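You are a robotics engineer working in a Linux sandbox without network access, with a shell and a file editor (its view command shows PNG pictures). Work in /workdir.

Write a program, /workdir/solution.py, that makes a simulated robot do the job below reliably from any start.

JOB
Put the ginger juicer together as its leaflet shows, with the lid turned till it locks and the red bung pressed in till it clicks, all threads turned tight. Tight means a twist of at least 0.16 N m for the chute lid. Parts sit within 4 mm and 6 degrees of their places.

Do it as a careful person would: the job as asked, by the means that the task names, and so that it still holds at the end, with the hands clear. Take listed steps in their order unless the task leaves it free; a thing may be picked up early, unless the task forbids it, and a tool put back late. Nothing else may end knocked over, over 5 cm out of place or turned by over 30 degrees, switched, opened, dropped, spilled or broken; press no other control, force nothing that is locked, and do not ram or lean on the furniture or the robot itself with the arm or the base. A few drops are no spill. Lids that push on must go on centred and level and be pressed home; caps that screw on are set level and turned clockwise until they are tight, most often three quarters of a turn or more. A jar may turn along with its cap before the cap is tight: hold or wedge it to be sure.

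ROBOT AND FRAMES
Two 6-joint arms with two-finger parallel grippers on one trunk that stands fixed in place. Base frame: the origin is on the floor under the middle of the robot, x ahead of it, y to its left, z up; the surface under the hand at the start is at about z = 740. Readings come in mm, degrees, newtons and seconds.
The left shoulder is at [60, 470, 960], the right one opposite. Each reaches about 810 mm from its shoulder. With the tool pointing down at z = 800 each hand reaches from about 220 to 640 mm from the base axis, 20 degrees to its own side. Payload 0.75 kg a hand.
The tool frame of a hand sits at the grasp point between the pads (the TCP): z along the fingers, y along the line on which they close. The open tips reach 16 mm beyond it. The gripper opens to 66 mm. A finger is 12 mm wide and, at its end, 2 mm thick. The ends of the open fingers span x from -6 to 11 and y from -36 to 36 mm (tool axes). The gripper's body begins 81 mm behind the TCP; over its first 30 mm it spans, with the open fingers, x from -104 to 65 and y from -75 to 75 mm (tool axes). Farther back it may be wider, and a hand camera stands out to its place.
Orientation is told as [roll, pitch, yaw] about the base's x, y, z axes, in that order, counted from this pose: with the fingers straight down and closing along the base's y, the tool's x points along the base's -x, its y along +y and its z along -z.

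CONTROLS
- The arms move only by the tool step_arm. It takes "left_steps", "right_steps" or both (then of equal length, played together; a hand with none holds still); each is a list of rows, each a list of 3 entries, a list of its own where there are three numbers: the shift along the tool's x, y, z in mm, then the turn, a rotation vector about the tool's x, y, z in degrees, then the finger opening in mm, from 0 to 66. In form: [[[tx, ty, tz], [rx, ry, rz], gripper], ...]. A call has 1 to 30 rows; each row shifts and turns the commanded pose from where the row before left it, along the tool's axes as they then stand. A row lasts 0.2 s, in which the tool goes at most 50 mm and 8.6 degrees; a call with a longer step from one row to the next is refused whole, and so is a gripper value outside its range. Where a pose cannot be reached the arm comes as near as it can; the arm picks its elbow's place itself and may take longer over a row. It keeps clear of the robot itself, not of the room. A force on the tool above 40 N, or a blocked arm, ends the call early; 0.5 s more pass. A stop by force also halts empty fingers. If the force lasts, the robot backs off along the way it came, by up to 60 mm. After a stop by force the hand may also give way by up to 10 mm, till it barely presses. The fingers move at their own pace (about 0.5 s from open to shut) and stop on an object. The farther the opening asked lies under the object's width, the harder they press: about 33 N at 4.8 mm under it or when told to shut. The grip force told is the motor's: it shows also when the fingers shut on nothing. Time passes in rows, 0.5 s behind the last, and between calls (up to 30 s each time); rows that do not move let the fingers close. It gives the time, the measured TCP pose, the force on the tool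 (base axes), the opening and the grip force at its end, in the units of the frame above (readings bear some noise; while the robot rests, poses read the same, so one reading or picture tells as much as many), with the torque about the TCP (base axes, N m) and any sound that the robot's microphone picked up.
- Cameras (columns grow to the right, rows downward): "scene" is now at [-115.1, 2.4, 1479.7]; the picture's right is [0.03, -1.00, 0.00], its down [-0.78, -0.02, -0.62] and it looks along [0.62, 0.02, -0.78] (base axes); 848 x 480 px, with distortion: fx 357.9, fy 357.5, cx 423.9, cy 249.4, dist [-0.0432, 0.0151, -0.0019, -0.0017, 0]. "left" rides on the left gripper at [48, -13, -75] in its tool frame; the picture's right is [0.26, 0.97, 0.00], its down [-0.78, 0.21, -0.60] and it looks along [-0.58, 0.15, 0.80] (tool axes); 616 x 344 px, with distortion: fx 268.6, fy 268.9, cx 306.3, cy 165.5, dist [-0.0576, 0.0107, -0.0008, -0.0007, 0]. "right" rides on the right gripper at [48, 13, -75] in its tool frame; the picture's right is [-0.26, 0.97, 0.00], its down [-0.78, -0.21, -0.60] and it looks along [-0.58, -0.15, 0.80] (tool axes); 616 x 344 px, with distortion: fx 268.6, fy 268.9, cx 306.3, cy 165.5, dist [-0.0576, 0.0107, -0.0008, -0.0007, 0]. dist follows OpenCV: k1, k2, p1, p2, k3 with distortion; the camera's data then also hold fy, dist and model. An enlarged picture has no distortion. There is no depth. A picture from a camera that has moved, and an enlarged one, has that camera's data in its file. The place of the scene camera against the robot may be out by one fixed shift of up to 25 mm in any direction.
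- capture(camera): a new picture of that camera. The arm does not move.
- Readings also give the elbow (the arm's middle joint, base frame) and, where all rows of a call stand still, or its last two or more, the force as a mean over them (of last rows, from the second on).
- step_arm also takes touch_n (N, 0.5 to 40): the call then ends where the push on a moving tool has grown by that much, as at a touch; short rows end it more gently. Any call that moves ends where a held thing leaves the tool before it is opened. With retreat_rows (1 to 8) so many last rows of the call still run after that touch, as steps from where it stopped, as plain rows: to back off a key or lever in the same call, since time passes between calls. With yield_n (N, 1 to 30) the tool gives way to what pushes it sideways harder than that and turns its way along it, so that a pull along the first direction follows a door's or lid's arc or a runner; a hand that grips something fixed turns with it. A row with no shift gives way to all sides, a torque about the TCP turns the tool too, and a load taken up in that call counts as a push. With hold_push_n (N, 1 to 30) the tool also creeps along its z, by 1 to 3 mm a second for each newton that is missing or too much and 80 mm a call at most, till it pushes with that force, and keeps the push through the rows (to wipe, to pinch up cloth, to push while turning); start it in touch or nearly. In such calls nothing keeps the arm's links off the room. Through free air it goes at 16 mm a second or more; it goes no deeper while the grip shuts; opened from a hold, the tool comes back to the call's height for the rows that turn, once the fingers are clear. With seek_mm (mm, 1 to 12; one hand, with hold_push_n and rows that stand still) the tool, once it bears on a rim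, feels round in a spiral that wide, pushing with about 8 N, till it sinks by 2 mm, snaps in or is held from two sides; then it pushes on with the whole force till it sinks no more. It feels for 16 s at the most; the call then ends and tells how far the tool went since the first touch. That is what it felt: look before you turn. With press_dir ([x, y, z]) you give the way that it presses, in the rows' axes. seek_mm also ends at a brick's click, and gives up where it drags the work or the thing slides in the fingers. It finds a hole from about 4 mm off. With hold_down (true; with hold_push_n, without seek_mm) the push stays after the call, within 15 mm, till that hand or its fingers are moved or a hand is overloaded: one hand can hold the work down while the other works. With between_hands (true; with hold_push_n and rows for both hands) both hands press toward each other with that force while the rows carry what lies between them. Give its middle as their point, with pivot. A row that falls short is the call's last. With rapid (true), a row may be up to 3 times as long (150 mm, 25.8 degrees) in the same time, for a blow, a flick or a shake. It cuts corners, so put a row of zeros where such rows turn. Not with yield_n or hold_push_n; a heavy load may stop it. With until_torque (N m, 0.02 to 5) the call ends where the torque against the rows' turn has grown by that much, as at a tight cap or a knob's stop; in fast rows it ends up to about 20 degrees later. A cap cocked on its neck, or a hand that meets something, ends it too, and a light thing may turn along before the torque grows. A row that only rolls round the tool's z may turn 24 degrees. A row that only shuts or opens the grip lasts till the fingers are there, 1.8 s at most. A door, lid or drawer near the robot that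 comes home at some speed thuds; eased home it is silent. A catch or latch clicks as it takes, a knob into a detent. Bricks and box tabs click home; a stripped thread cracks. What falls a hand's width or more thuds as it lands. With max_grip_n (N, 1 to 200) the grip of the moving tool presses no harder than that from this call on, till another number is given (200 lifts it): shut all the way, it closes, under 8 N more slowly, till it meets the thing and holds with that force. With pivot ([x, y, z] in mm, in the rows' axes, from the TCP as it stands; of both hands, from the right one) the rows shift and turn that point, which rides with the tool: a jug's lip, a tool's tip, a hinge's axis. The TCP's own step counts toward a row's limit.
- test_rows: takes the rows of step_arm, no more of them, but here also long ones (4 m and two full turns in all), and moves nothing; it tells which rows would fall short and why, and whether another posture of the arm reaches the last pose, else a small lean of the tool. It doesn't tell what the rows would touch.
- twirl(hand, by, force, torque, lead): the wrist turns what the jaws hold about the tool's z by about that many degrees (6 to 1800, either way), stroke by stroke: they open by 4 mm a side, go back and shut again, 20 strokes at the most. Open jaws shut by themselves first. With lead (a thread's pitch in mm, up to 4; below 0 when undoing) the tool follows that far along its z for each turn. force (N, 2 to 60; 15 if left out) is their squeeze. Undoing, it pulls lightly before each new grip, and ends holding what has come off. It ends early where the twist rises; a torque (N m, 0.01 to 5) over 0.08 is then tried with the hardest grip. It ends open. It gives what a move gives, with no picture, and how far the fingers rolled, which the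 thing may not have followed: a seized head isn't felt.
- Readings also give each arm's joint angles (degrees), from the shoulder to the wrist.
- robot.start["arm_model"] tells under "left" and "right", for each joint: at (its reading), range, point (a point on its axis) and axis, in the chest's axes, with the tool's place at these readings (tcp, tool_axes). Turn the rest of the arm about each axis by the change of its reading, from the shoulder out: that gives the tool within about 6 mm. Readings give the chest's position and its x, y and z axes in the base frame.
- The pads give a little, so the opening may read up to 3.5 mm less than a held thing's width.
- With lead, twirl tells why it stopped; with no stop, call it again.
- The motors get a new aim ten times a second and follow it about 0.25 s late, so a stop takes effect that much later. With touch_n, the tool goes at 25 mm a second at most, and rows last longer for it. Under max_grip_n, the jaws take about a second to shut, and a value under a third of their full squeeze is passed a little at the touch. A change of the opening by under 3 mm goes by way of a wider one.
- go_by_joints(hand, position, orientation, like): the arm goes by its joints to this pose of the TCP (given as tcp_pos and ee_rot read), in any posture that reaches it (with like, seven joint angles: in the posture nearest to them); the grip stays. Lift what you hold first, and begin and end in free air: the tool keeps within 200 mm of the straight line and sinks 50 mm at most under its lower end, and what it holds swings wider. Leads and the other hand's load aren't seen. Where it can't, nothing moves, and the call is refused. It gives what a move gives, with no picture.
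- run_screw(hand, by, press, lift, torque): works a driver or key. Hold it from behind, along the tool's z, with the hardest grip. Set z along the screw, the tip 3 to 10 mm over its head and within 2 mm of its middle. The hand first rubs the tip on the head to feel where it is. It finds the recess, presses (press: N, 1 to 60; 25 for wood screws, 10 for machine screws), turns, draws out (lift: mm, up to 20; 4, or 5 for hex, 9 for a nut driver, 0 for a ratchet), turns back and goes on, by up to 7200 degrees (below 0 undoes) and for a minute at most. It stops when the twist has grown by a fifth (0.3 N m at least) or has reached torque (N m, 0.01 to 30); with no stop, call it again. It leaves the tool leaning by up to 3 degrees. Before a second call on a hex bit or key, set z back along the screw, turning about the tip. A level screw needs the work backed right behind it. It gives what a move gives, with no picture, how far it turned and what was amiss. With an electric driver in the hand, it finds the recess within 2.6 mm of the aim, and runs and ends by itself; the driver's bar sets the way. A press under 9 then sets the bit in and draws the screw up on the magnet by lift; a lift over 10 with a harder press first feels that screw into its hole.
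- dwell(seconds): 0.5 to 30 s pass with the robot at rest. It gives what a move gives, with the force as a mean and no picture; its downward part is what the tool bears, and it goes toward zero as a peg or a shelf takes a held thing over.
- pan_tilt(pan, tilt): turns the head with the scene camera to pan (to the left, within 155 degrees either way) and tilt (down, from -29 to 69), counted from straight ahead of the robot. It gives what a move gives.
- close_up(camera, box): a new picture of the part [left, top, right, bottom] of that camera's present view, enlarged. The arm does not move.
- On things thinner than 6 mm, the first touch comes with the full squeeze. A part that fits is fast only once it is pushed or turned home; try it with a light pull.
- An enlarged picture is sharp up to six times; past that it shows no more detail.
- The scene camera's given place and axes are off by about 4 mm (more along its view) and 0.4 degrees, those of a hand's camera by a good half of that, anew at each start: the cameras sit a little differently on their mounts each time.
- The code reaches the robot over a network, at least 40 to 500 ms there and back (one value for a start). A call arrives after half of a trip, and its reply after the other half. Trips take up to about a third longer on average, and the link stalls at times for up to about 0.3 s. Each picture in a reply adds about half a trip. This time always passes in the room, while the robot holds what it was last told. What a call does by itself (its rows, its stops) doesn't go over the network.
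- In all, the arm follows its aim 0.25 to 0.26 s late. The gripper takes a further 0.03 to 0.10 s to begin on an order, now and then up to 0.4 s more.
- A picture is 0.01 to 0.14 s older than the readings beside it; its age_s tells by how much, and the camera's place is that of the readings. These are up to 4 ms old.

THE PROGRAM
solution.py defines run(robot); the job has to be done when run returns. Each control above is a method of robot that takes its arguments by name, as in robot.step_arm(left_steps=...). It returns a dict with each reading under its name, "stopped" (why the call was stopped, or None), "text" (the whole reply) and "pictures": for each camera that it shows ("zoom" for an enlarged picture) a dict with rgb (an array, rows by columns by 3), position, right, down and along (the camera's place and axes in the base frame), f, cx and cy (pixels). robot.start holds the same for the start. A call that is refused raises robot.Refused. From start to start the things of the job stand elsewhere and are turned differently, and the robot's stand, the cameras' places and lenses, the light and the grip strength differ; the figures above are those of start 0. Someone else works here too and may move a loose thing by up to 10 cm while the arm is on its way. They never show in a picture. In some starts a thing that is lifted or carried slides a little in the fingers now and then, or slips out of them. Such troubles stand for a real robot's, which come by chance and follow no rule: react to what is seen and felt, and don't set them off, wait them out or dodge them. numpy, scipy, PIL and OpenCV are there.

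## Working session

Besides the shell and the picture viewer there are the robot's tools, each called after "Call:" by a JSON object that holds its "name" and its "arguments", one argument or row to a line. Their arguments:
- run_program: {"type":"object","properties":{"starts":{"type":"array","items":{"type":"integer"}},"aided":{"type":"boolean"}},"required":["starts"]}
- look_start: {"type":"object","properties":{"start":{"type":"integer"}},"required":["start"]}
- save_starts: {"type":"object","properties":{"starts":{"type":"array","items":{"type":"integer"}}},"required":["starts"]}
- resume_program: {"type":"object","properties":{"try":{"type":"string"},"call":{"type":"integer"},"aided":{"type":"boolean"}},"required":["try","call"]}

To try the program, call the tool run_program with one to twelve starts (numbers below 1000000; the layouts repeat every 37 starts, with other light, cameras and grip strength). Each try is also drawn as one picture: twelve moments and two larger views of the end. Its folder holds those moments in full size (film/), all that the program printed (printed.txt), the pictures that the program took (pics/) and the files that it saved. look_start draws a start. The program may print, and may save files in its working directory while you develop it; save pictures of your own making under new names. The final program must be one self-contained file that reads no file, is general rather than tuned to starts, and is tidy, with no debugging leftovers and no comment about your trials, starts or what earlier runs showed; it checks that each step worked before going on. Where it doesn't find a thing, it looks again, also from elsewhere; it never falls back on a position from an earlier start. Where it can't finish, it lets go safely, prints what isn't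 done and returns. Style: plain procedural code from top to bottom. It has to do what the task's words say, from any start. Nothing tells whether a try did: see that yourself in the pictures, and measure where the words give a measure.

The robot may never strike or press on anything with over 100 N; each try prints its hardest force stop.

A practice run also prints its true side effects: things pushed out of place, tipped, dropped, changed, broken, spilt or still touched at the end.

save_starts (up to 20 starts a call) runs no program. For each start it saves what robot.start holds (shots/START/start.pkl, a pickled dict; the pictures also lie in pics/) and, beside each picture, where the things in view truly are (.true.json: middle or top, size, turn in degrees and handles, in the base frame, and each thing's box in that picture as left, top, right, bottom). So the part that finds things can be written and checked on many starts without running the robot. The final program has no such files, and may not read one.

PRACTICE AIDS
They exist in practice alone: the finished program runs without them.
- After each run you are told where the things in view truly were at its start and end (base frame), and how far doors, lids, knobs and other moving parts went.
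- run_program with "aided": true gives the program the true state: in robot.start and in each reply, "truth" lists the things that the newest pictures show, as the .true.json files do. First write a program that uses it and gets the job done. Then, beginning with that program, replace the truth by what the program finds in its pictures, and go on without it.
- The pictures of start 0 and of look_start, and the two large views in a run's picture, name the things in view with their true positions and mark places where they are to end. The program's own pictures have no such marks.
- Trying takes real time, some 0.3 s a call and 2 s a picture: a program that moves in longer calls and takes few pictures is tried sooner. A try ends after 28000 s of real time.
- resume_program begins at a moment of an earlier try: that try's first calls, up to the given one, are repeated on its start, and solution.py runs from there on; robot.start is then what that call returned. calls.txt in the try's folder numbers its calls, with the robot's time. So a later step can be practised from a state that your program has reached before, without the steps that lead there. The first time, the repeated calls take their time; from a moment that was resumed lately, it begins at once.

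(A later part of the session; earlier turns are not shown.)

```bash
cd /workdir; cat src/65_survey.py src/68_finding.py
```

```text
# ---------------------------------------------------------------- surveying the table

WORK_AREA = np.array([[190.0, -590.0, TABLE_Z], [835.0, 590.0, TABLE_Z + 110]])
MOSAIC_F = 1050.0
SURE = 0.68
YAWS = {'base': range(0, 360, 10), 'bowl': range(0, 360, 12), 'leaflet': range(-24, 25, 4), 'auger': range(0, 360, 90)}


def table_view(job):
    """One sharp view of the whole table, joined from enlarged pictures of the head's camera."""
    wide = job['scene']
    corners = np.stack(np.meshgrid(*WORK_AREA.T), -1).reshape(-1, 3)
    size = np.array(wide['image'].shape[1::-1])
    pixels = np.clip(project(wide, corners)[0], 0, size)
    low, high, tile = pixels.min(0), pixels.max(0), size / 3.0
    columns, rows = (np.linspace(a, b - t, int(np.ceil((b - a - 14) / (t - 14)))) for a, b, t in zip(low, high, tile))
    flat = dict(wide, f=np.full(2, MOSAIC_F), c=np.zeros(2), dist=np.zeros(5))
    pixels = project(flat, corners)[0]
    flat['c'], size = -pixels.min(0), np.ptp(pixels, axis=0).astype(int)
    total = np.zeros((size[1], size[0], 4), np.float32)
    for left, top in [(left, top) for top in rows for left in columns]:
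        reply = job['robot'].close_up(camera='scene', box=[left, top, left + tile[0], top + tile[1]])
        piece = view_of(reply['pictures']['zoom'])
        scale = flat['f'] / piece['f']
        placing = np.c_[np.diag(scale), flat['c'] - PIXEL_CENTRE - scale * (piece['c'] - PIXEL_CENTRE)]
        weight = np.outer(*[np.minimum(np.arange(n), np.arange(n)[::-1]).clip(0, 20) for n in piece['image'].shape[:2]])
        layers = np.dstack([piece['image'] * weight[..., None], weight]).astype(np.float32)
        total += cv2.warpAffine(layers, placing, tuple(size.tolist()))
    flat['image'] = total[..., :3] / np.maximum(total[..., 3:], 1e-3)
    flat['screens'] = [body for arm in job['arms'].values() for body in arm_bodies(arm)]
    return flat


def pixels_at(view, layer, points):
    """What a layer of the view holds where these points show, and whether they do show."""
    pixels, depth = project(view, points.reshape(-1, 3))
    shown = in_picture(view, pixels, depth)
    column, row = np.where(shown[:, None], pixels + 0.5, 0).astype(int).T
    return layer[row, column].reshape(points.shape[:-1] + layer.shape[2:]), shown.reshape(points.shape[:-1])


def ground_grid(pitch):
    axes = [np.arange(low, high, pitch) for low, high in WORK_AREA.T[:2]]
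    return np.stack(np.meshgrid(*axes, [BOARD_Z], indexing='ij'), -1)[:, :, 0]


def guess_board(view):
    """Roughly where the wooden board lies on the white table."""
    grid, options = ground_grid(4.0), []
    middle = grid.mean((0, 1))
    inner, outer = (tuple(((BOARD_HALF + band) / 2).astype(int).tolist()) for band in (0, 24))
    for yaw in np.arange(-15, 15.1, 1.5):
        places = middle + (grid - middle) @ about_z(-yaw)
        colour = pixels_at(view, view['image'], places)[0] + 6
        warmth = np.log(colour[..., 0] / colour[..., 2])
        wood = (np.abs(warmth - np.percentile(warmth, 20) - 0.44) < 0.22).astype(np.float32)
        merit = 2 * cv2.boxFilter(wood, -1, inner, normalize=False) - 1.5 * cv2.boxFilter(wood, -1, outer, normalize=False)
        options.append((merit.max(), frame(places.reshape(-1, 3)[merit.argmax()] - 12 * UP, about_z(yaw - 90))))
    return max(options, key=lambda option: option[0])[1]


def find_board(job, view):
    """Find the board, and by its known size the height and lean of the head's camera."""
    board, before = dict(shape=SHAPES['board'], T=guess_board(view)), view['T']
    for mm, degrees in ((12, 1.0), (2, 0.3)):
        share = fit([view], [board], [freedom([view], view['T'][:3, 3], [0.01, 0.01, mm], [0.4, 0.4, 0.01]),
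                                      freedom([board], board['T'][:3, 3], [mm, mm, 0.01], [0.01, 0.01, degrees])], guesses=200)[0][0]
    if share < 0.4:
        raise Trouble('the board is not to be seen')
    job['things']['board'], job['scene shift'] = board, view['T'] @ inverse(before)
    job['scene']['T'] = view['T']


# Brightness, redness and yellowness of each material against the board's wood (logarithms), and how much they vary.
TONES = {'wood': ((-0.1, 0.04, 0.0), (0.3, 0.08, 0.09)), 'white': ((-0.02, -0.11, -0.24), (0.35, 0.07, 0.08)),
         'grey': ((-0.33, -0.09, -0.23), (0.22, 0.07, 0.08)), 'steel': ((-0.2, -0.07, -0.18), (0.4, 0.1, 0.12)),
         'clear': ((-0.31, -0.11, -0.24), (0.18, 0.08, 0.08)), 'mesh': ((-0.4, 0.0, -0.08), (0.25, 0.11, 0.16)),
         'dark': ((-1.35, -0.04, -0.18), (0.6, 0.13, 0.17)), 'green': ((-0.38, -0.6, 0.38), (0.5, 0.22, 0.22)),
         'red': ((-0.8, 0.8, -0.06), (0.4, 0.25, 0.17)), 'orange': ((-0.38, 0.38, 0.52), (0.35, 0.16, 0.3)),
         'brown': ((-0.9, 0.28, 0.17), (0.3, 0.13, 0.19))}
TONES['fork'] = TONES['dark']


def read_materials(job, view):
    """Add to a view, in per cent, how much each pixel looks like each material and like an edge of each direction."""
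    smooth = cv2.GaussianBlur(view['image'], (0, 0), 0.8) + 6
    grid = ground_grid(12.0).reshape(-1, 3)
    colour, shown = pixels_at(view, smooth, grid[ground_under(job, grid) == BOARD_Z])
    if shown.sum() < 20:
        raise Trouble('the board is not to be seen')
    colour = colour[shown]
    warmth = np.log(colour[:, 0] / colour[:, 2])
    wood = np.median(colour[colour[:, 1] * warmth.clip(0, 0.5) >= np.median(colour[:, 1] * warmth.clip(0, 0.5))], axis=0)
    tone = np.log(smooth / wood) @ np.float32([[0, 1, 0], [1, -1, 1], [0, 0, -1]])
    layers = view['layers'] = np.zeros(tone.shape[:2] + (len(TONES) + DIRECTIONS,), np.uint8)
    for k, (mean, spread) in enumerate(np.float32(list(TONES.values()))):
        layers[..., k] = 100 * np.exp(-0.5 * (((tone - mean) / spread) ** 2).sum(2)) + 0.5
    across, down = (cv2.Sobel(smooth, -1, *order, scale=0.25) for order in ((1, 0), (0, 1)))
    slopes = [np.linalg.norm(across * np.float32(np.cos(a)) + down * np.float32(np.sin(a)), axis=2)
              for a in np.arange(DIRECTIONS) * np.pi / DIRECTIONS]
    steepest = np.max(slopes, axis=0) + 1e-3
    power = np.maximum(steepest / np.sqrt(0.4 + smooth.mean(2) / 200) - 5, 0)
    for k, slope in enumerate(slopes, len(TONES)):
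        edge = power / (power + 14) * np.clip((slope / steepest - 0.75) / 0.2, 0, 1)
        layers[..., k] = 100 * cv2.GaussianBlur(cv2.dilate(edge, np.ones((3, 3))), (0, 0), 1.5) + 0.5


def covered_by(view, bodies):
    """Which pixels these bodies cover."""
    mask = np.zeros(view['image'].shape[:2], np.uint8)
    for body in bodies:
        for solid in body['shape']['solids']:
            pixels, depth = project(view, apply(body['T'], solid['skin'][:, :3]))
            if depth.min() > 20:
                cv2.fillConvexPoly(mask, cv2.convexHull(pixels.round().astype(np.int32)), 1)
    return mask > 0


def visible_skin(view, body, others, count):
    """Some surface points of a body that face the camera, and the layers of their materials."""
    T, form = body['T'], body['shape']
    chosen = np.random.default_rng(0).permutation(len(form['skin']))[:4 * count]
    skin = form['skin'][chosen]
    points = apply(T, skin[:, :3] + 0.3 * skin[:, 3:])
    keep = (unit(view['T'][:3, 3] - points) * (skin[:, 3:] @ T[:3, :3].T)).sum(1) > 0.3
    keep[keep] = in_picture(view, *project(view, points[keep]))
    keep[keep] = unhidden(view, points[keep], [opaque(body)] + others)
    return points[keep], np.array([list(TONES).index(colour) for colour in form['colours'][chosen][keep]], int)


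def scan(view, layers, form, R, places):
    """How well a shape, turned by R, matches the view's layers at each of these nearby places."""
    anchor = places.mean(0)
    body = dict(shape=form, T=frame(anchor, R))
    edges, _, normals = edges_in(dict(view, screens=[]), body, most=260)
    skin, materials = visible_skin(view, body, [], 100)
    if min(len(edges), len(skin)) < 10:
        return np.zeros(len(places))
    points, kinds = np.vstack([skin, edges]), np.r_[materials, len(TONES) + direction_of(normals)]
    pixels = project(view, points)[0]
    moves = np.stack([project(view, points + 5 * e)[0] - project(view, points - 5 * e)[0] for e in np.eye(3)]) / 10
    column, row = (np.clip(pixels[:, k].astype(np.float32) + 0.5 + (places - anchor).astype(np.float32) @ moves[..., k].astype(np.float32),
                           0, layers.shape[1 - k] - 1).astype(np.int32) for k in (0, 1))
    values = layers.ravel()[(row * layers.shape[1] + column) * layers.shape[2] + kinds]
    return values @ np.r_[balanced(materials), balanced(kinds[len(skin):])] / 200


def lying_poses(job, name, places, step=15):
    """The ways in which a part can lie or stand on its head: its turn, and its origin at each of the places."""
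    points, tilts = SHAPES[name]['skin'][:, :3], np.arange(0, 181, 2)
    level = np.c_[places[:, :2], ground_under(job, places)]
    depths = np.array([((points - points.mean(0)) @ turn([tilt, 0, 0])[2]).min() for tilt in tilts])
    for tilt in tilts[(depths == maximum_filter(depths, 15)) & (tilts > 30)]:
        for yaw in range(0, 360, step) if tilt < 170 or name == 'bowl' else (0,):
            R = about_z(yaw) @ turn([tilt, 0, 0])
            yield R, level - (R @ SHAPES[name]['middle']) * [1, 1, 0] - (points @ R[2]).min() * UP


def standing_poses(job, name, places):
    """The ways in which a thing can stand on the board or the table, or lean from the one to the other."""
    points, board = SHAPES[name]['skin'][:, :3], job['things']['board']['T']
    foot = np.hypot(*points[points[:, 2] < 3, :2].T).max() * (name in PARTS)
    local = apply(inverse(board), places)[:, :2]
    beyond = local - np.clip(local, -BOARD_HALF + 6, BOARD_HALF - 6)
    gap, side = np.linalg.norm(beyond, axis=1) - 6, np.round(np.degrees(np.arctan2(*beyond.T[::-1])) / 45) % 8
    level = np.c_[places[:, :2], np.where(gap < 1, BOARD_Z, TABLE_Z) + HOLDER_DEPTH * (name == 'bung')]
    for yaw in YAWS.get(name, (0,)):
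        yield about_z(yaw), level[(gap < 1) | (gap > foot - 3)]
        for tilt in np.degrees(np.arcsin(np.minimum(12 / foot / np.array([1.1, 1.7]), 0.5))) if foot > 10 else ():
            for k in range(8):
                R = turn(np.cross(UP, board[:3, :3] @ heading(45 * k)) * tilt) @ about_z(yaw)
                leaning = places[(side == k) & (gap > -6) & (gap < foot + 4)]
                yield R, leaning * [1, 1, 0] + (TABLE_Z + foot * np.sin(np.radians(tilt))) * UP


def has_room(thing, others, slack):
    """Whether a thing neither lies inside another nor reaches through the leaflet."""
    points = surface([thing])[::5]
    near = [other for other in others
            if np.linalg.norm(middle_of(other) - middle_of(thing)) < other['shape']['reach'] + thing['shape']['reach']]
    return all(np.mean(gap_to(other['shape'], apply(inverse(other['T']), points))
                       < (2 if other['shape'] is SHAPES['leaflet'] else -slack)) <= 0.025 * slack for other in near)


def likely_poses(job, view, name, others, fallen, count=5):
    """The few resting poses in which a thing matches the view best."""
    form, eye = SHAPES[name], view['T'][:3, 3]
    backdrop = [thing for thing in others if thing['shape'] is SHAPES['leaflet']]
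    covered = covered_by(view, [thing for thing in others if thing['shape'] is not SHAPES['leaflet']] + view['screens'])
    covered[[0, -1]] = covered[:, [0, -1]] = True
    layers = np.where(covered[..., None], np.uint8(20), view['layers'])
    places = ground_grid(3.5 if form['reach'] < 80 else 7.0).reshape(-1, 3)
    middles = places + form['middle'][2] * UP * (not fallen) + form['middle'] * [1, 0, -0.6] * (name == 'leaflet')
    distance = np.linalg.norm(middles - eye, axis=1)
    keep = pixels_at(view, covered, middles)[1] & (places[:, 0] > DECK_X)
    keep[keep] = unhidden(view, middles[keep], backdrop)
    size = 2 * form['reach'] * view['f'][0] / np.median(distance[keep]) if keep.any() else 1
    colour = max(TONES, key=lambda colour: np.sum(form['colours'] == colour) * (0.01 if colour in ('white', 'mesh') else 1))
    area = cv2.boxFilter(view['layers'][..., list(TONES).index(colour)] * ~covered, cv2.CV_32F, (int(size) + 1,) * 2)
    keep &= pixels_at(view, area, middles)[0] > 6 * np.mean(form['colours'] == colour)
    found = []
    for R, origins in (lying_poses if fallen else standing_poses)(job, name, places[keep]):
        cells = (origins[:, :2] // (0.17 * (eye[2] - BOARD_Z))) @ [1, 1000]
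        for cell in np.unique(cells):
            near = origins[cells == cell]
            scores = scan(view, layers, form, R, near)
            for _ in range(3):
                found.append((scores.max(), frame(near[scores.argmax()], R)))
                scores[np.linalg.norm(near - near[scores.argmax()], axis=1) < form['reach']] = 0
    probes = form['skin'][::len(form['skin']) // 20, :3] * (1 if name in ('base', 'bowl', 'leaflet') else UP)
    chosen = []
    for score, T in sorted(found, key=lambda entry: -entry[0]):
        if len(chosen) == count or score < 0.24:
            break
        apart = [np.linalg.norm(apply(T, probes) - apply(other, probes), axis=1).max() for other in chosen]
        if min(apart, default=np.inf) > 0.35 * form['reach'] and has_room(dict(shape=form, T=T), others, 3):
            chosen.append(T)
            job.setdefault('scores', []).append(round(score, 2))  # dev
    return chosen


def likeness(view, thing, others):
    """From 0 to 1: how well the edges and colours in the view agree with a thing where it is thought to be."""
    share, count = support([view], [thing], others)[0]
    points, materials = visible_skin(view, thing, others + view['screens'], 500)
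    met = pixels_at(view, view['layers'], points)[0][np.arange(len(points)), materials] / 100
    numbers = np.bincount(materials, minlength=1)
    means = (np.bincount(materials, met, 1) + 1) / (numbers + 2)
    colour = np.exp(np.log(np.minimum(means / 0.5, 1)) @ numbers ** 0.25 / max((numbers ** 0.25).sum(), 1))
    return share * colour ** 0.6 * min(count / 40, 1)


def bring_to_rest(job, thing, eye):
    """Slide a thing along the line of sight till it just touches the board or the table."""
    board = job['things']['board']
    points = apply(thing['T'], np.vstack([thing['shape']['edges'][:, :3], thing['shape']['skin'][:, :3]]))
    points, ray = points[points[:, 2] < points[:, 2].min() + 16], unit(middle_of(thing) - eye)
    slides = np.arange(-20, 20, 0.5)
    gaps = np.array([min(gap_to(board['shape'], apply(inverse(board['T']), points + s * ray)).min(),
                         points[:, 2].min() + s * ray[2] - TABLE_Z) for s in slides])
    thing['T'] = raised(thing['T'], slides[np.argmin(np.abs(gaps) + 0.25 * np.abs(slides))], ray)


def refine(job, view, name, T, others):
    """A thing fitted to the view from a rough pose."""
    thing, flat = dict(shape=SHAPES[name], T=T), T[2, 2] > 0.9999
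    spin = {'base': 5, 'bowl': 6, 'leaflet': 3, 'auger': 40}.get(name, 0.01)
    if flat:
        mm = 2 + thing['shape']['reach'] / 60
        fit([view], [thing], [freedom([thing], T[:3, 3], [mm, mm, 0.01], [0.01, 0.01, spin])], others, 40)
        return thing
    for mm, degrees in ((3, 6), (1, 2)):
        fit([view], [thing], [freedom([thing], middle_of(thing), mm, [degrees, degrees, spin], thing['T'][:3, :3])], others, 40)
        bring_to_rest(job, thing, view['T'][:3, 3])
    return thing


def on_the_juicer(job, view, name, others):
    """Candidates for a part that has left the hand, and may have stayed on its seat or on the way down to it."""
    if name not in job['lifted'] or PARTS[name]['into'] not in ['base'] + job['mounted']:
        return []
    candidates = [dict(shape=SHAPES[name], T=raised(seat_of(job, name), height) @ frame(R=about_z(spin)))
                  for height in range(0, PARTS[name]['entry'] + 4, 9) for spin in ((0, 180) if name == 'auger' else (0,))]
    for thing in candidates:
        fit([view], [thing], [freedom([thing], middle_of(thing), [1.5, 1.5, 3], [4, 4, 60 if name == 'auger' else 0.01])], others, 60)
    return candidates


def merit_of(job, view, name, thing):
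    others = others_than(job, name)
    return likeness(view, thing, others) if has_room(thing, others, 2) else 0.0


def search(job, view, names):
    """Search a view for things, first standing and then lying, and note those that are there."""
    things, candidates = job['things'], []
    for fallen in (False, True):
        for name in [name for name in names if name not in things and (name in PARTS or not fallen)]:
            t0 = time.time()  # dev
            others = others_than(job, name)
            own = [refine(job, view, name, T, others) for T in likely_poses(job, view, name, others, fallen)]
            own += [] if fallen else on_the_juicer(job, view, name, others)
            merits = [merit_of(job, view, name, thing) for thing in own]
            candidates += [(name, thing) for thing, merit in zip(own, merits) if merit > 0.3]
            job.setdefault('cands', []).extend((name, m, t['T'], time.time() - t0) for t, m in zip(own, merits))  # dev
            if not fallen and max(merits, default=0) > (0.3 if name == 'leaflet' else SURE):
                things[name] = own[np.argmax(merits)]
    while candidates:
        merits = [merit_of(job, view, name, thing) * (name not in things) for name, thing in candidates]
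        name, thing = candidates[np.argmax(merits)]
        if max(merits) < 0.55:
            break
        things[name] = dict(thing, doubtful=max(merits) < SURE)


# ---------------------------------------------------------------- keeping track of where things are

SEARCH_ORDER = ('base', 'leaflet', 'bowl', 'lid', 'pulp cup', 'strainer', 'juice cup', 'pusher', 'cage', 'auger', 'bung',
                'sieve', 'hopper')


def loose_parts(job):
    held = [arm['held'] for arm in job['arms'].values()]
    return [name for name in PARTS if name in job['things'] and name not in job['mounted'] + held]


def forget(job, name):
    """Forget where a part was, so that it is searched for anew."""
    job['things'].pop(name, None)
    if name == 'bung' and name not in job['lifted']:
        job['things'].pop('holder', None)
    for record in (job['mounted'], job['fastened']):
        if name in record:
            record.remove(name)
    for arm in job['arms'].values():
        if arm['held'] == name:
            arm['held'] = None


def add_holder(job):
    """A bung that stands upright is in its holder."""
    things = job['things']
    if 'bung' in loose_parts(job) and things['bung']['T'][2, 2] > 0.9 and 'bung' not in job['lifted']:
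        things['holder'] = dict(shape=SHAPES['holder'], T=things['bung']['T'] @ frame(-HOLDER_DEPTH * UP))


def follow_board(job, view):
    """Find the board anew in a view."""
    board, tries = job['things']['board'], []
    for T in (board['T'], guess_board(view)):
        board['T'] = T
        tries.append((fit([view], [board], [play(job, 'board', 10.0)], others_than(job, None), 200)[0][0], board['T']))
    board['T'] = tries[tries[1][0] > tries[0][0] + 0.1][1]
    say('board', [round(t[0], 2) for t in tries], board['T'][:3, 3])  # dev


def follow_juicer(job, view):
    """Find the base, with all that is mounted on it, anew in a view."""
    juicer = [job['things'][name] for name in carried_by(job, 'base')]
    riding = [inverse(juicer[0]['T']) @ body['T'] for body in juicer]
    others = [thing for thing in others_than(job, None) if not any(thing is body for body in juicer)]

    def tried_at(T):
        for body, on_base in zip(juicer, riding):
            body['T'] = T @ on_base
        return fit([view], juicer, [play(job, 'base', 2.5)], others, 60)[0][0], juicer[0]['T']

    tries = [tried_at(juicer[0]['T'])]
    if tries[0][0] < 0.65:
        tries += [tried_at(refine(job, view, 'base', T, others)['T']) for T in likely_poses(job, view, 'base', others, False)]
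        tried_at(max(tries, key=lambda entry: entry[0])[1])
    if 'bowl' in job['mounted']:
        fit([view], juicer, [play(job, 'base', 0.5), play(job, 'bowl', 1.2)], others, 60)
    say('juicer', [round(t[0], 2) for t in tries])  # dev


def has_gone(job, view, name):
    """Whether a view clearly shows that a part is not where it was."""
    thing, others = job['things'][name], others_than(job, name)
    share, count = support([view], [thing], others)[0]
    if name in job['mounted']:
        return count > 60 and share < 0.3
    return count > 30 and likeness(view, thing, others) < 0.5


def survey(job):
    """Look over the table from the head: keep what still is where it was, and search for the rest."""
    things = job['things']
    view = table_view(job)
    if 'board' in things:
        follow_board(job, view)
    else:
        find_board(job, view)
        read_materials(job, job['scene'])
        search(job, job['scene'], ['leaflet'])
    read_materials(job, view)
    if 'base' in things:
        follow_juicer(job, view)
    for name in loose_parts(job) + job['mounted']:
        if has_gone(job, view, name):
            say('gone', name)  # dev
            forget(job, name)
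    search(job, view, SEARCH_ORDER)
    add_holder(job)
    report_survey(job, view)  # dev
    if 'base' not in things:
        raise Trouble('the base is not to be seen')


def shows(view, places, bodies):
    pixels, depth = project(view, places)
    shown = in_picture(view, pixels, depth, 0.15 * view['f'][0])
    shown[shown] = unhidden(view, places[shown], bodies)
    return shown


def vantage(job, arm, places):
    """The joints from which a hand's camera, well above all things, sees these places best; its worth, and which it sees."""
    bodies = others_than(job, arm['held'])
    height = 90 + max(surface([body])[:, 2].max() for body in bodies if body['shape'] is not SHAPES['leaflet'])
    tree, options = obstacles(job, arm['held']), []
    for x, y in itertools.product(range(280, 641, 90), range(-450, 451, 100)):
        for azimuth, tilt in itertools.product(range(0, 360, 45), (-10, 15, 40)):
            T = frame([x, y, max(height, 990)], about_z(azimuth) @ about_y(tilt) @ TOOL_DOWN)
            q = joints_to(arm, T, -8)
            if q is not None:
                view = dict(arm['views'][0], T=T @ arm['camera'])
                worth = np.minimum(350 / np.linalg.norm(places - view['T'][:3, 3], axis=1), 1) ** 3
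                options.append((worth @ shows(view, places, []), q, T, view, worth))
    best = (0.0, None, None)
    for hope, q, T, view, worth in sorted(options, key=lambda option: -option[0]):
        if hope > best[0] and clearance(job, tree, apply(T, np.vstack(hand_points(WIDEST))), 60.0) >= 60:
            shown = shows(view, places, bodies + finger_bodies(T, WIDEST, FINGER_SCREENS))
            best = max(best, (worth @ shown, q, shown & (worth > 0.3)), key=lambda option: option[0])
    return best


def take_bearings(job, arm):
    """Learn from pictures of the table, taken high above it, how far a hand truly is from where it reads."""
    park(job, other_arm(job, arm))
    marks = [job['things'][name] for name in ['base'] + loose_parts(job)]
    places = np.vstack([surface([mark])[::60] + 8 * UP for mark in marks])
    for attempt in range(4):
        if arm['oriented']:
            return
        arm['error'], arm['doubt'] = np.zeros(30), np.diag(ERROR_PRIOR ** 2)
        arm['opening'] = arm['opening'] if arm['held'] else WIDEST
        chosen = places[np.random.default_rng(attempt).random(len(places)) < 0.5 ** attempt]
        travel(job, arm, vantage(job, arm, chosen)[1])
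        arm['oriented'] = well_seen(look(job, arm), 'all', 0.62)
    if not arm['oriented']:
        raise Trouble('the %s hand does not find its bearings' % arm['hand'])


def hunt(job, name):
    """Look with the hands' cameras for a part: where it seemed to be, where the head does not see, and then everywhere."""
    seemed = [(surface([job['things'].pop(name)])[::30] + 8 * UP, 1)] if name in job['things'] else []
    places = ground_grid(20.0).reshape(-1, 3) + 14 * UP
    tree = obstacles(job, None)
    places = places[(tree.query(places)[0] > 14) & (places[:, 0] > DECK_X)]
    hidden = ~shows(job['scene'], places, others_than(job, None))
    behind = ~unhidden(job['scene'], places, [job['things'][n] for n in ('leaflet',) if n in job['things']])
    for wanted, looks in seemed + [(places[hidden & ~behind], 3), (places[~behind], 3)]:
        for _ in range(looks):
            options = [(vantage(job, arm, wanted), arm) for arm in job['arms'].values()] if len(wanted) else []
            if not options or max(option[0][0] for option in options) < 1:
                break
            (_, q, shown), arm = max(options, key=lambda option: option[0][0])
            wanted = wanted[~shown]
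            park(job, other_arm(job, arm))
            take_bearings(job, arm)
            arm['opening'] = arm['opening'] if arm['held'] else WIDEST
            travel(job, arm, q)
            if well_seen(look(job, arm), 'all', 0.45):
                read_materials(job, arm['views'][0])
                search(job, arm['views'][0], [name])
                report_survey(job, arm['views'][0])  # dev
            if name in job['things']:
                return add_holder(job)
    raise Trouble('the %s is nowhere to be seen' % name)
```

```bash
cd /workdir; cat src/80_handling.py src/90_main.py
```

```text
# ---------------------------------------------------------------- taking and placing

def depth_of(thing, tool, grip, out):
    """How far the fingers have to draw back from a grasp to be clear of the part."""
    points = surface([thing])
    aside = np.linalg.norm(np.cross(points - apply(tool, PAD), out), axis=1)
    near = points[aside < aside.min() + grip[2] / 2 + 14]
    return max((near @ out).max() - (apply(tool, hand_points(opening_for(grip))[0]) @ out).min(), 0.0)


def hover(job, arm, T, out, heights):
    """Travel to the first of these heights over T that the arm reaches; it is the way back from there on."""
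    for height in heights:
        q = joints_to(arm, raised(T, height, out), 4)
        if q is not None:
            travel(job, arm, q)
            arm['exit'] = raised(T, height, out)
            return
    raise Trouble('a pose is out of reach')


def withdraw(job, arm):
    """Draw the hand back the way it came in."""
    T, arm['exit'] = arm['exit'], None
    if T is not None:
        glide(job, arm, T, 7)


def lose(job, name, why):
    if name in PARTS:
        forget(job, name)
    raise Trouble('the %s %s' % (name, why))


def is_there(job, seen, name, share):
    """Whether a thing shows where it is thought to be. Less is asked of one that has been found there time and again."""
    return well_seen(seen, name, max(share - 0.06 * len(job['tried'][name][1:]), 0.42))


def sight(job, arm, name):
    """Look at a part that is to be taken. Tells whether it lies as it was thought to.

    The head cannot tell well which end of a fallen part is which, nor whether a part is on the board or beyond its edge.
    """
    thing = job['things'][name]
    before, fallen = thing['T'], thing['T'][2, 2] < 0.7
    seen = look(job, arm, middle_of(thing) if fallen else None, **{name: 2.0})
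    if fallen or not well_seen(seen, name, 0.7):
        fitted, ray = thing['T'], job['scene']['T'][:3, 3] - middle_of(thing)
        starts = [fitted, fitted @ frame(2 * thing['shape']['middle'] * UP, np.diag([1, -1, -1]))] if fallen else [before]
        starts += [raised(before, height / ray[2], ray) for height in (-12, -6, 6, 12) if not well_seen(seen, name, 0.6)]
        share = refit(job, arm['views'], name, starts, 3.5, 7)
        if share > 0.6 and (fallen or not well_seen(seen, name, share - 0.05)):
            seen = look(job, arm, **{name: 1.0})
        else:
            thing['T'] = fitted
    if not is_there(job, seen, name, 0.6):
        arm['oriented'] = well_seen(seen, 'all', 0.3)
        lose(job, name, 'is not where it was')
    for other in loose_parts(job):
        if other in seen and seen[other][0] < 0.3 and seen[other][1] > 60 and len(job['tried'][name]) < 3:
            lose(job, other, 'is not where it was')
    turned = lacks_key(job, name) and find_key(job, arm['views'][0])
    return not turned and angle_between(before[:3, 2], thing['T'][:3, 2]) < 25


def is_empty(arm):
    return arm['width'] < max(0.5 * arm['grip'][2] - 5, 0.3)


def sits_between_pads(arm, seen, share):
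    pads = [PAD + [x, side * arm['width'] / 2, z] for x in (-4, 4) for side in (-1, 1) for z in (-8, 0, 4)]
    return well_seen(seen, arm['held'], share) and gap_to(SHAPES[arm['held']], apply(arm['grasp'], pads)).min() < 3.5


def check_hold(job, arm, from_head=None, **loose):
    """Look, make sure that the part still is in the hand, and note whether it is sure how it sits there."""
    name = arm['held']
    seen = look(job, arm, from_head, **loose)
    if not sits_between_pads(arm, seen, 0.55 if name in ('bowl', 'auger') else 0.7):
        set_fingers(job, arm, 0)
        if not is_empty(arm):
            look(job, arm, middle_of(job['things'][name]))
            fit_held(job, arm, arm['views'], (0, -20, 20, -45, 45))
            seen = look(job, arm, from_head, **loose)
    arm['sure'] = sits_between_pads(arm, seen, 0.48)
    if is_empty(arm) or not arm['sure']: say('hold', arm['width'], seen.get(name))  # dev
    if is_empty(arm):
        lose(job, name, 'is not in the hand')
    return seen


def approach(job, name, move):
    """Bring the open hand over a thing, as for the planned grasp."""
    arm, thing, grip = move['arm'], job['things'][name], move['grip']
    park(job, other_arm(job, arm))
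    take_bearings(job, arm)
    tool = thing['T'] @ move['grasp']
    depth = depth_of(thing, tool, grip, way_out(tool))
    arm['opening'] = WIDEST if lacks_key(job, name) else opening_for(grip)
    hover(job, arm, tool, way_out(tool), [depth + 28, depth + 18, depth + 9])


def seize(job, name, move):
    """Lower the fingers round a thing and shut them."""
    arm, thing, grip, grasp = move['arm'], job['things'][name], move['grip'], move['grasp']
    out = way_out(thing['T'] @ grasp)
    depth = depth_of(thing, thing['T'] @ grasp, grip, out)
    if arm['opening'] > opening_for(grip):
        set_fingers(job, arm, opening_for(grip))
    settle(job, arm, raised(thing['T'] @ grasp, depth + 5, out), within=2.0)
    if not is_there(job, look(job, arm, **{name: 0.7}), name, 0.55):
        lose(job, name, 'is not where it was')
    tool = thing['T'] @ grasp
    arm['exit'] = raised(tool, depth + 9, out)
    settle(job, arm, raised(tool, depth + 3, out), within=1.0 if arm['opening'] == WIDEST else 1.6)
    glide(job, arm, tool, 5)
    for _ in range(3):
        if 1.8 < np.linalg.norm(miss(arm, tool, PAD)) < 9:
            nudge(job, arm, tool)
    say('take miss', miss(arm, tool, PAD))  # dev
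    if miss(arm, tool, PAD) @ out > 5:
        raise Trouble('the fingers do not get round the %s' % name)
    held = inverse(thing['T']) @ true_pose(arm)
    arm['grip'], arm['grasp'] = grip, held @ frame([0, apply(inverse(held), grasp[:3, 3])[1], 0])
    set_fingers(job, arm, 0)
    say('width', arm['width'])  # dev
    if is_empty(arm):
        lose(job, name, 'is not between the fingers')


def lift(job, arm, name):
    """Lift a part that the fingers are shut on, clear of what it stands on or in."""
    on_juicer = np.linalg.norm((job['things'][name]['T'] - seat_of(job, name))[:2, 3]) < 15
    rises = [PARTS[name]['entry'] + more for more in (18, 8)] if on_juicer else [30, 20, 12]
    rise = next((rise for rise in rises if joints_to(arm, raised(true_pose(arm), rise), 4) is not None), rises[-1])
    arm['held'], arm['exit'] = name, None
    job['lifted'].add(name)
    glide(job, arm, raised(true_pose(arm), rise), 6)
    check_hold(job, arm)
    job['tried'][name].clear()
    if lacks_key(job, name) and find_key(job, arm['views'][0]):
        arm['grasp'] = inverse(job['things'][name]['T']) @ true_pose(arm)


def choose_place(job, arm, to_seat, spot):
    """Where the held part is to be left, as it now sits in the hand: as planned if that can be done, else on a free spot.

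    None stands for its seat.
    """
    name = arm['held']
    if spot is not None and best_spin(job, arm, spot)[0] < np.inf:
        return spot
    if to_seat and arm['sure'] and best_spin(job, arm, None)[0] < np.inf:
        return None
    for lying in (False, True):
        options = [(best_spin(job, arm, T, range(0, 360, 15))[0], T) for T in free_spots(job, name, lying, 6)]
        if options and min(cost for cost, _ in options) < np.inf:
            return min(options, key=lambda option: option[0])[1]
    raise Trouble('there is no place to leave the %s' % name)


def hand_for(arm, T, height):
    """Where the hand is when the part that it holds is so high over T."""
    return raised(T @ arm['grasp'], height)


def foot_of(arm):
    return inverse(arm['grasp'])[:3, 3]


def too_high(arm, T, height):
    return miss(arm, hand_for(arm, T, height), foot_of(arm))[2]


def line_up(job, arm, place, entry, fall, loose):
    """Bring the held part over its place and start it into what takes it. Tells whether it went in."""
    hover(job, arm, hand_for(arm, place(), entry), UP, [20, 13, 7])
    for height in (entry + 7, entry + 3):
        seen = check_hold(job, arm, apply(place(), entry * UP) if loose else None, **loose)
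        if loose and (seen['all'][0] < 0.5 or (seen['base'][0] < 0.4 and seen['base'][1] > 150)):
            arm['oriented'] = seen['all'][0] > 0.5
            raise Trouble('the juicer is not where it was')
        if loose and not arm['sure']:
            raise Trouble('the %s has shifted in the hand' % arm['held'])
        settle(job, arm, hand_for(arm, place(), height), foot_of(arm), within=2.0 if height > entry + 5 or not loose else 0.9)
        say('hover miss', miss(arm, hand_for(arm, place(), height), foot_of(arm)))  # dev
    arm['exit'] = hand_for(arm, place(), entry + 10)
    if entry - fall < 15:
        return True
    glide(job, arm, hand_for(arm, place(), entry - 9), 4)
    look(job, arm)
    say('entry miss', miss(arm, hand_for(arm, place(), entry - 9), foot_of(arm)))  # dev
    return too_high(arm, place(), entry - 9) < 7.5


def set_down(job, arm, T, fall):
    """Lower the held part till it is as near to T as it is let fall. Tells whether it got there."""
    if too_high(arm, T, fall) > 7:
        glide(job, arm, hand_for(arm, T, fall), 4)
    for beyond in (0.5, 2.0, 4.0):
        if 0.7 + 0.4 * fall < too_high(arm, T, fall) < 16 - 4 * beyond:
            nudge(job, arm, hand_for(arm, T, fall - beyond), False)
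    look(job, arm)
    say('seat miss', arm['held'], miss(arm, hand_for(arm, T, fall), foot_of(arm)))  # dev
    return too_high(arm, T, fall) < 3.5 + 0.1 * fall


def let_go(job, arm, T):
    """Open the fingers and draw them off the part, which is to come to rest at T."""
    name, tool = arm['held'], true_pose(arm)
    thing, out = job['things'][name], way_out(tool)
    released, thing['T'], arm['held'] = thing['T'], T, None
    set_fingers(job, arm, opening_for(arm['grip'], True))
    depth = depth_of(dict(thing, T=released), tool, arm['grip'], out)
    rise = next((depth + more for more in (22, 14) if joints_to(arm, raised(tool, depth + more, out), 4) is not None), depth + 6)
    arm['exit'] = raised(tool, rise, out)
    withdraw(job, arm)
    return released


def is_seated(job, name):
    T, seat = job['things'][name]['T'], seat_of(job, name)
    off = apply(inverse(seat), T[:3, 3])
    if np.linalg.norm(off) < 30: say('seated?', name, off, angle_between(T[:3, 2], UP))  # dev
    return (np.hypot(*off[:2]) < 3.8 and -3 - PARTS[name]['sinks'] < off[2] < 2.8
            and angle_between(T[:3, 2], UP) < (9 if name == 'bung' else 4.5))


def put(job, arm, to_seat, spot=None):
    """Set the held part on its seat, or on a spot of the board, let go and see how it has come to rest."""
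    name = arm['held']
    info, spot = PARTS[name], choose_place(job, arm, to_seat, spot)
    entry, fall, loose = (info['entry'], info['fall'], under(name)) if spot is None else (0, 0, {})
    spins = range(0, 360, 5)

    def place():
        return (seat_of(job, name) if spot is None else spot) @ frame(R=about_z(spin))

    for _ in range(3):
        cost, spin = best_spin(job, arm, spot, spins)
        if cost == np.inf:
            raise Trouble('the hand cannot bring the %s to its place' % name)
        if line_up(job, arm, place, entry, fall, loose):
            if set_down(job, arm, place(), fall) or spot is not None:
                break
            job['things'][name].setdefault('misfits', []).append(spin)
        withdraw(job, arm)
        spins = [other for other in spins if abs(other - spin) > 5 or name == 'bowl']
    else:
        raise Trouble('the %s does not go down' % name)
    rest = place()
    released = let_go(job, arm, rest)
    job['mounted'] += [name] * (spot is None)
    look(job, arm, middle_of(job['things'][name]), **{name: 1.0}, **loose)
    share = refit(job, arm['views'], name, [job['things'][name]['T'], released], *((1.0, 1.5) if spot is None else (2.5, 4)))
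    if share < 0.5:
        lose(job, name, 'has not stayed where it was put')
    if spot is None and not is_seated(job, name):
        job['mounted'].remove(name)


def move_part(job, name, to_seat=True):
    """One move of a part towards its seat; onto it only if that is asked for."""
    for arm in job['arms'].values():
        if arm['held']:
            take_bearings(job, arm)
            return put(job, arm, to_seat and arm['held'] == name)
    if name not in job['things'] or job['things'][name].pop('doubtful', False) or len(job['tried'][name]) % 3 == 2:
        hunt(job, name)
    thing, move = job['things'][name], plan_move(job, name, to_seat)
    if move['cost'] == np.inf:
        thing['doubtful'] = True
        raise Trouble('no hand can take the %s to its place' % name)
    report_plan(job, name, move)  # dev
    arm = move['arm']
    job['tried'][name].append(thing['T'] @ move['grasp'])
    approach(job, name, move)
    if not sight(job, arm, name):
        job['tried'][name].pop()
        withdraw(job, arm)
    elif is_seated(job, name):
        job['mounted'].append(name)
        withdraw(job, arm)
    else:
        seize(job, name, move)
        lift(job, arm, name)
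        put(job, arm, to_seat, move['spot'])


# ---------------------------------------------------------------- the job

FASTENING = {'bung': press_bung, 'lid': turn_lid}
MOST_TRIES = 9


def steps_left(job):
    """What is still to do, in the leaflet's order."""
    steps = [(verb, name) for name in PARTS for verb in ('mount', 'fasten') if verb == 'mount' or name in FASTENING]
    return [(verb, name) for verb, name in steps if name not in job['mounted' if verb == 'mount' else 'fastened']]


def begin(robot):
    """Calibrate the hands' cameras, swing the arms out of the head's view and point the head at the table."""
    job = dict(robot=robot, things={}, mounted=[], fastened=[], lifted=set(), tried=collections.defaultdict(list),
               pinches=0, lid_turn=0.0, sounds=[], arms={hand: new_arm(robot.start, hand) for hand in HANDS})
    JOB.update(job); job = JOB  # dev
    for arm in job['arms'].values():
        calibrate_camera(arm, robot.start)
        drive(job, arm, rows_through(arm['hand'], [arm['q'], rest_for(arm)]))
    for pan, tilt in ((0, 50), (-6, 46), (6, 54)):
        robot.pan_tilt(pan=pan, tilt=tilt)
        job['scene'], job['things'] = view_of(robot.capture(camera='scene')['pictures']['scene']), {}
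        try:
            survey(job)
            break
        except Trouble as trouble:
            print('Looking again:', trouble)
    return job


def clear_hands(job):
    """Draw both hands out of the work and to their rest. A hand keeps a part that it holds."""
    for arm in job['arms'].values():
            if arm['held']:
                check_hold(job, arm)
        if not arm['held'] and arm['opening'] < arm['width'] + 4:
            set_fingers(job, arm, max(arm['width'] + 9, 20), max_grip_n=200)
        for retreat in (lambda: withdraw(job, arm), lambda: park(job, arm), lambda: glide(job, arm, raised(true_pose(arm), 40)),
                        lambda: park(job, arm)):
                if np.abs(rest_for(arm) - arm['q']).max() > 4:
                    retreat()


def attempt(job, action, *arguments):
    """Do something. After any trouble, step back and survey the table anew."""
    checkpoint(job, action, arguments)  # dev
    try:
        return action(job, *arguments)
    except Exception as trouble:
        say('TROUBLE', trouble if isinstance(trouble, Trouble) else traceback.format_exc(), last_text())  # dev
        print('Stepping back:', trouble)
        clear_hands(job)
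            survey(job)


def prepare(job):
    """Find every part and bring forward those that the base or the growing juicer would hide from the hands."""
    for arm in job['arms'].values():
        attempt(job, take_bearings, arm)
    for name in PARTS:
        for _ in range(6):
            if attempt(job, fetch, name):
                break


def assemble(job):
    """Do the steps in their order, each till it has worked, and look the juicer over at the end."""
    tries = collections.Counter()
    while steps_left(job):
        step = verb, name = steps_left(job)[0]
        tries[step] += 1
        if tries[step] > MOST_TRIES:
            return
        if verb == 'mount':
            attempt(job, move_part, name)
        else:
            attempt(job, FASTENING[name])
        if not steps_left(job):
            clear_hands(job)
            attempt(job, survey)


def run(robot):
    job = begin(robot)
    if 'base' in job['things']:
        prepare(job)
        assemble(job)
        for arm in job['arms'].values():
            if arm['held']:
                attempt(job, put, arm, False)
        clear_hands(job)
    left = ['%s the %s' % step for step in steps_left(job)]
    print('Not done: ' + ', '.join(left) if left else 'The juicer is put together.')
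```

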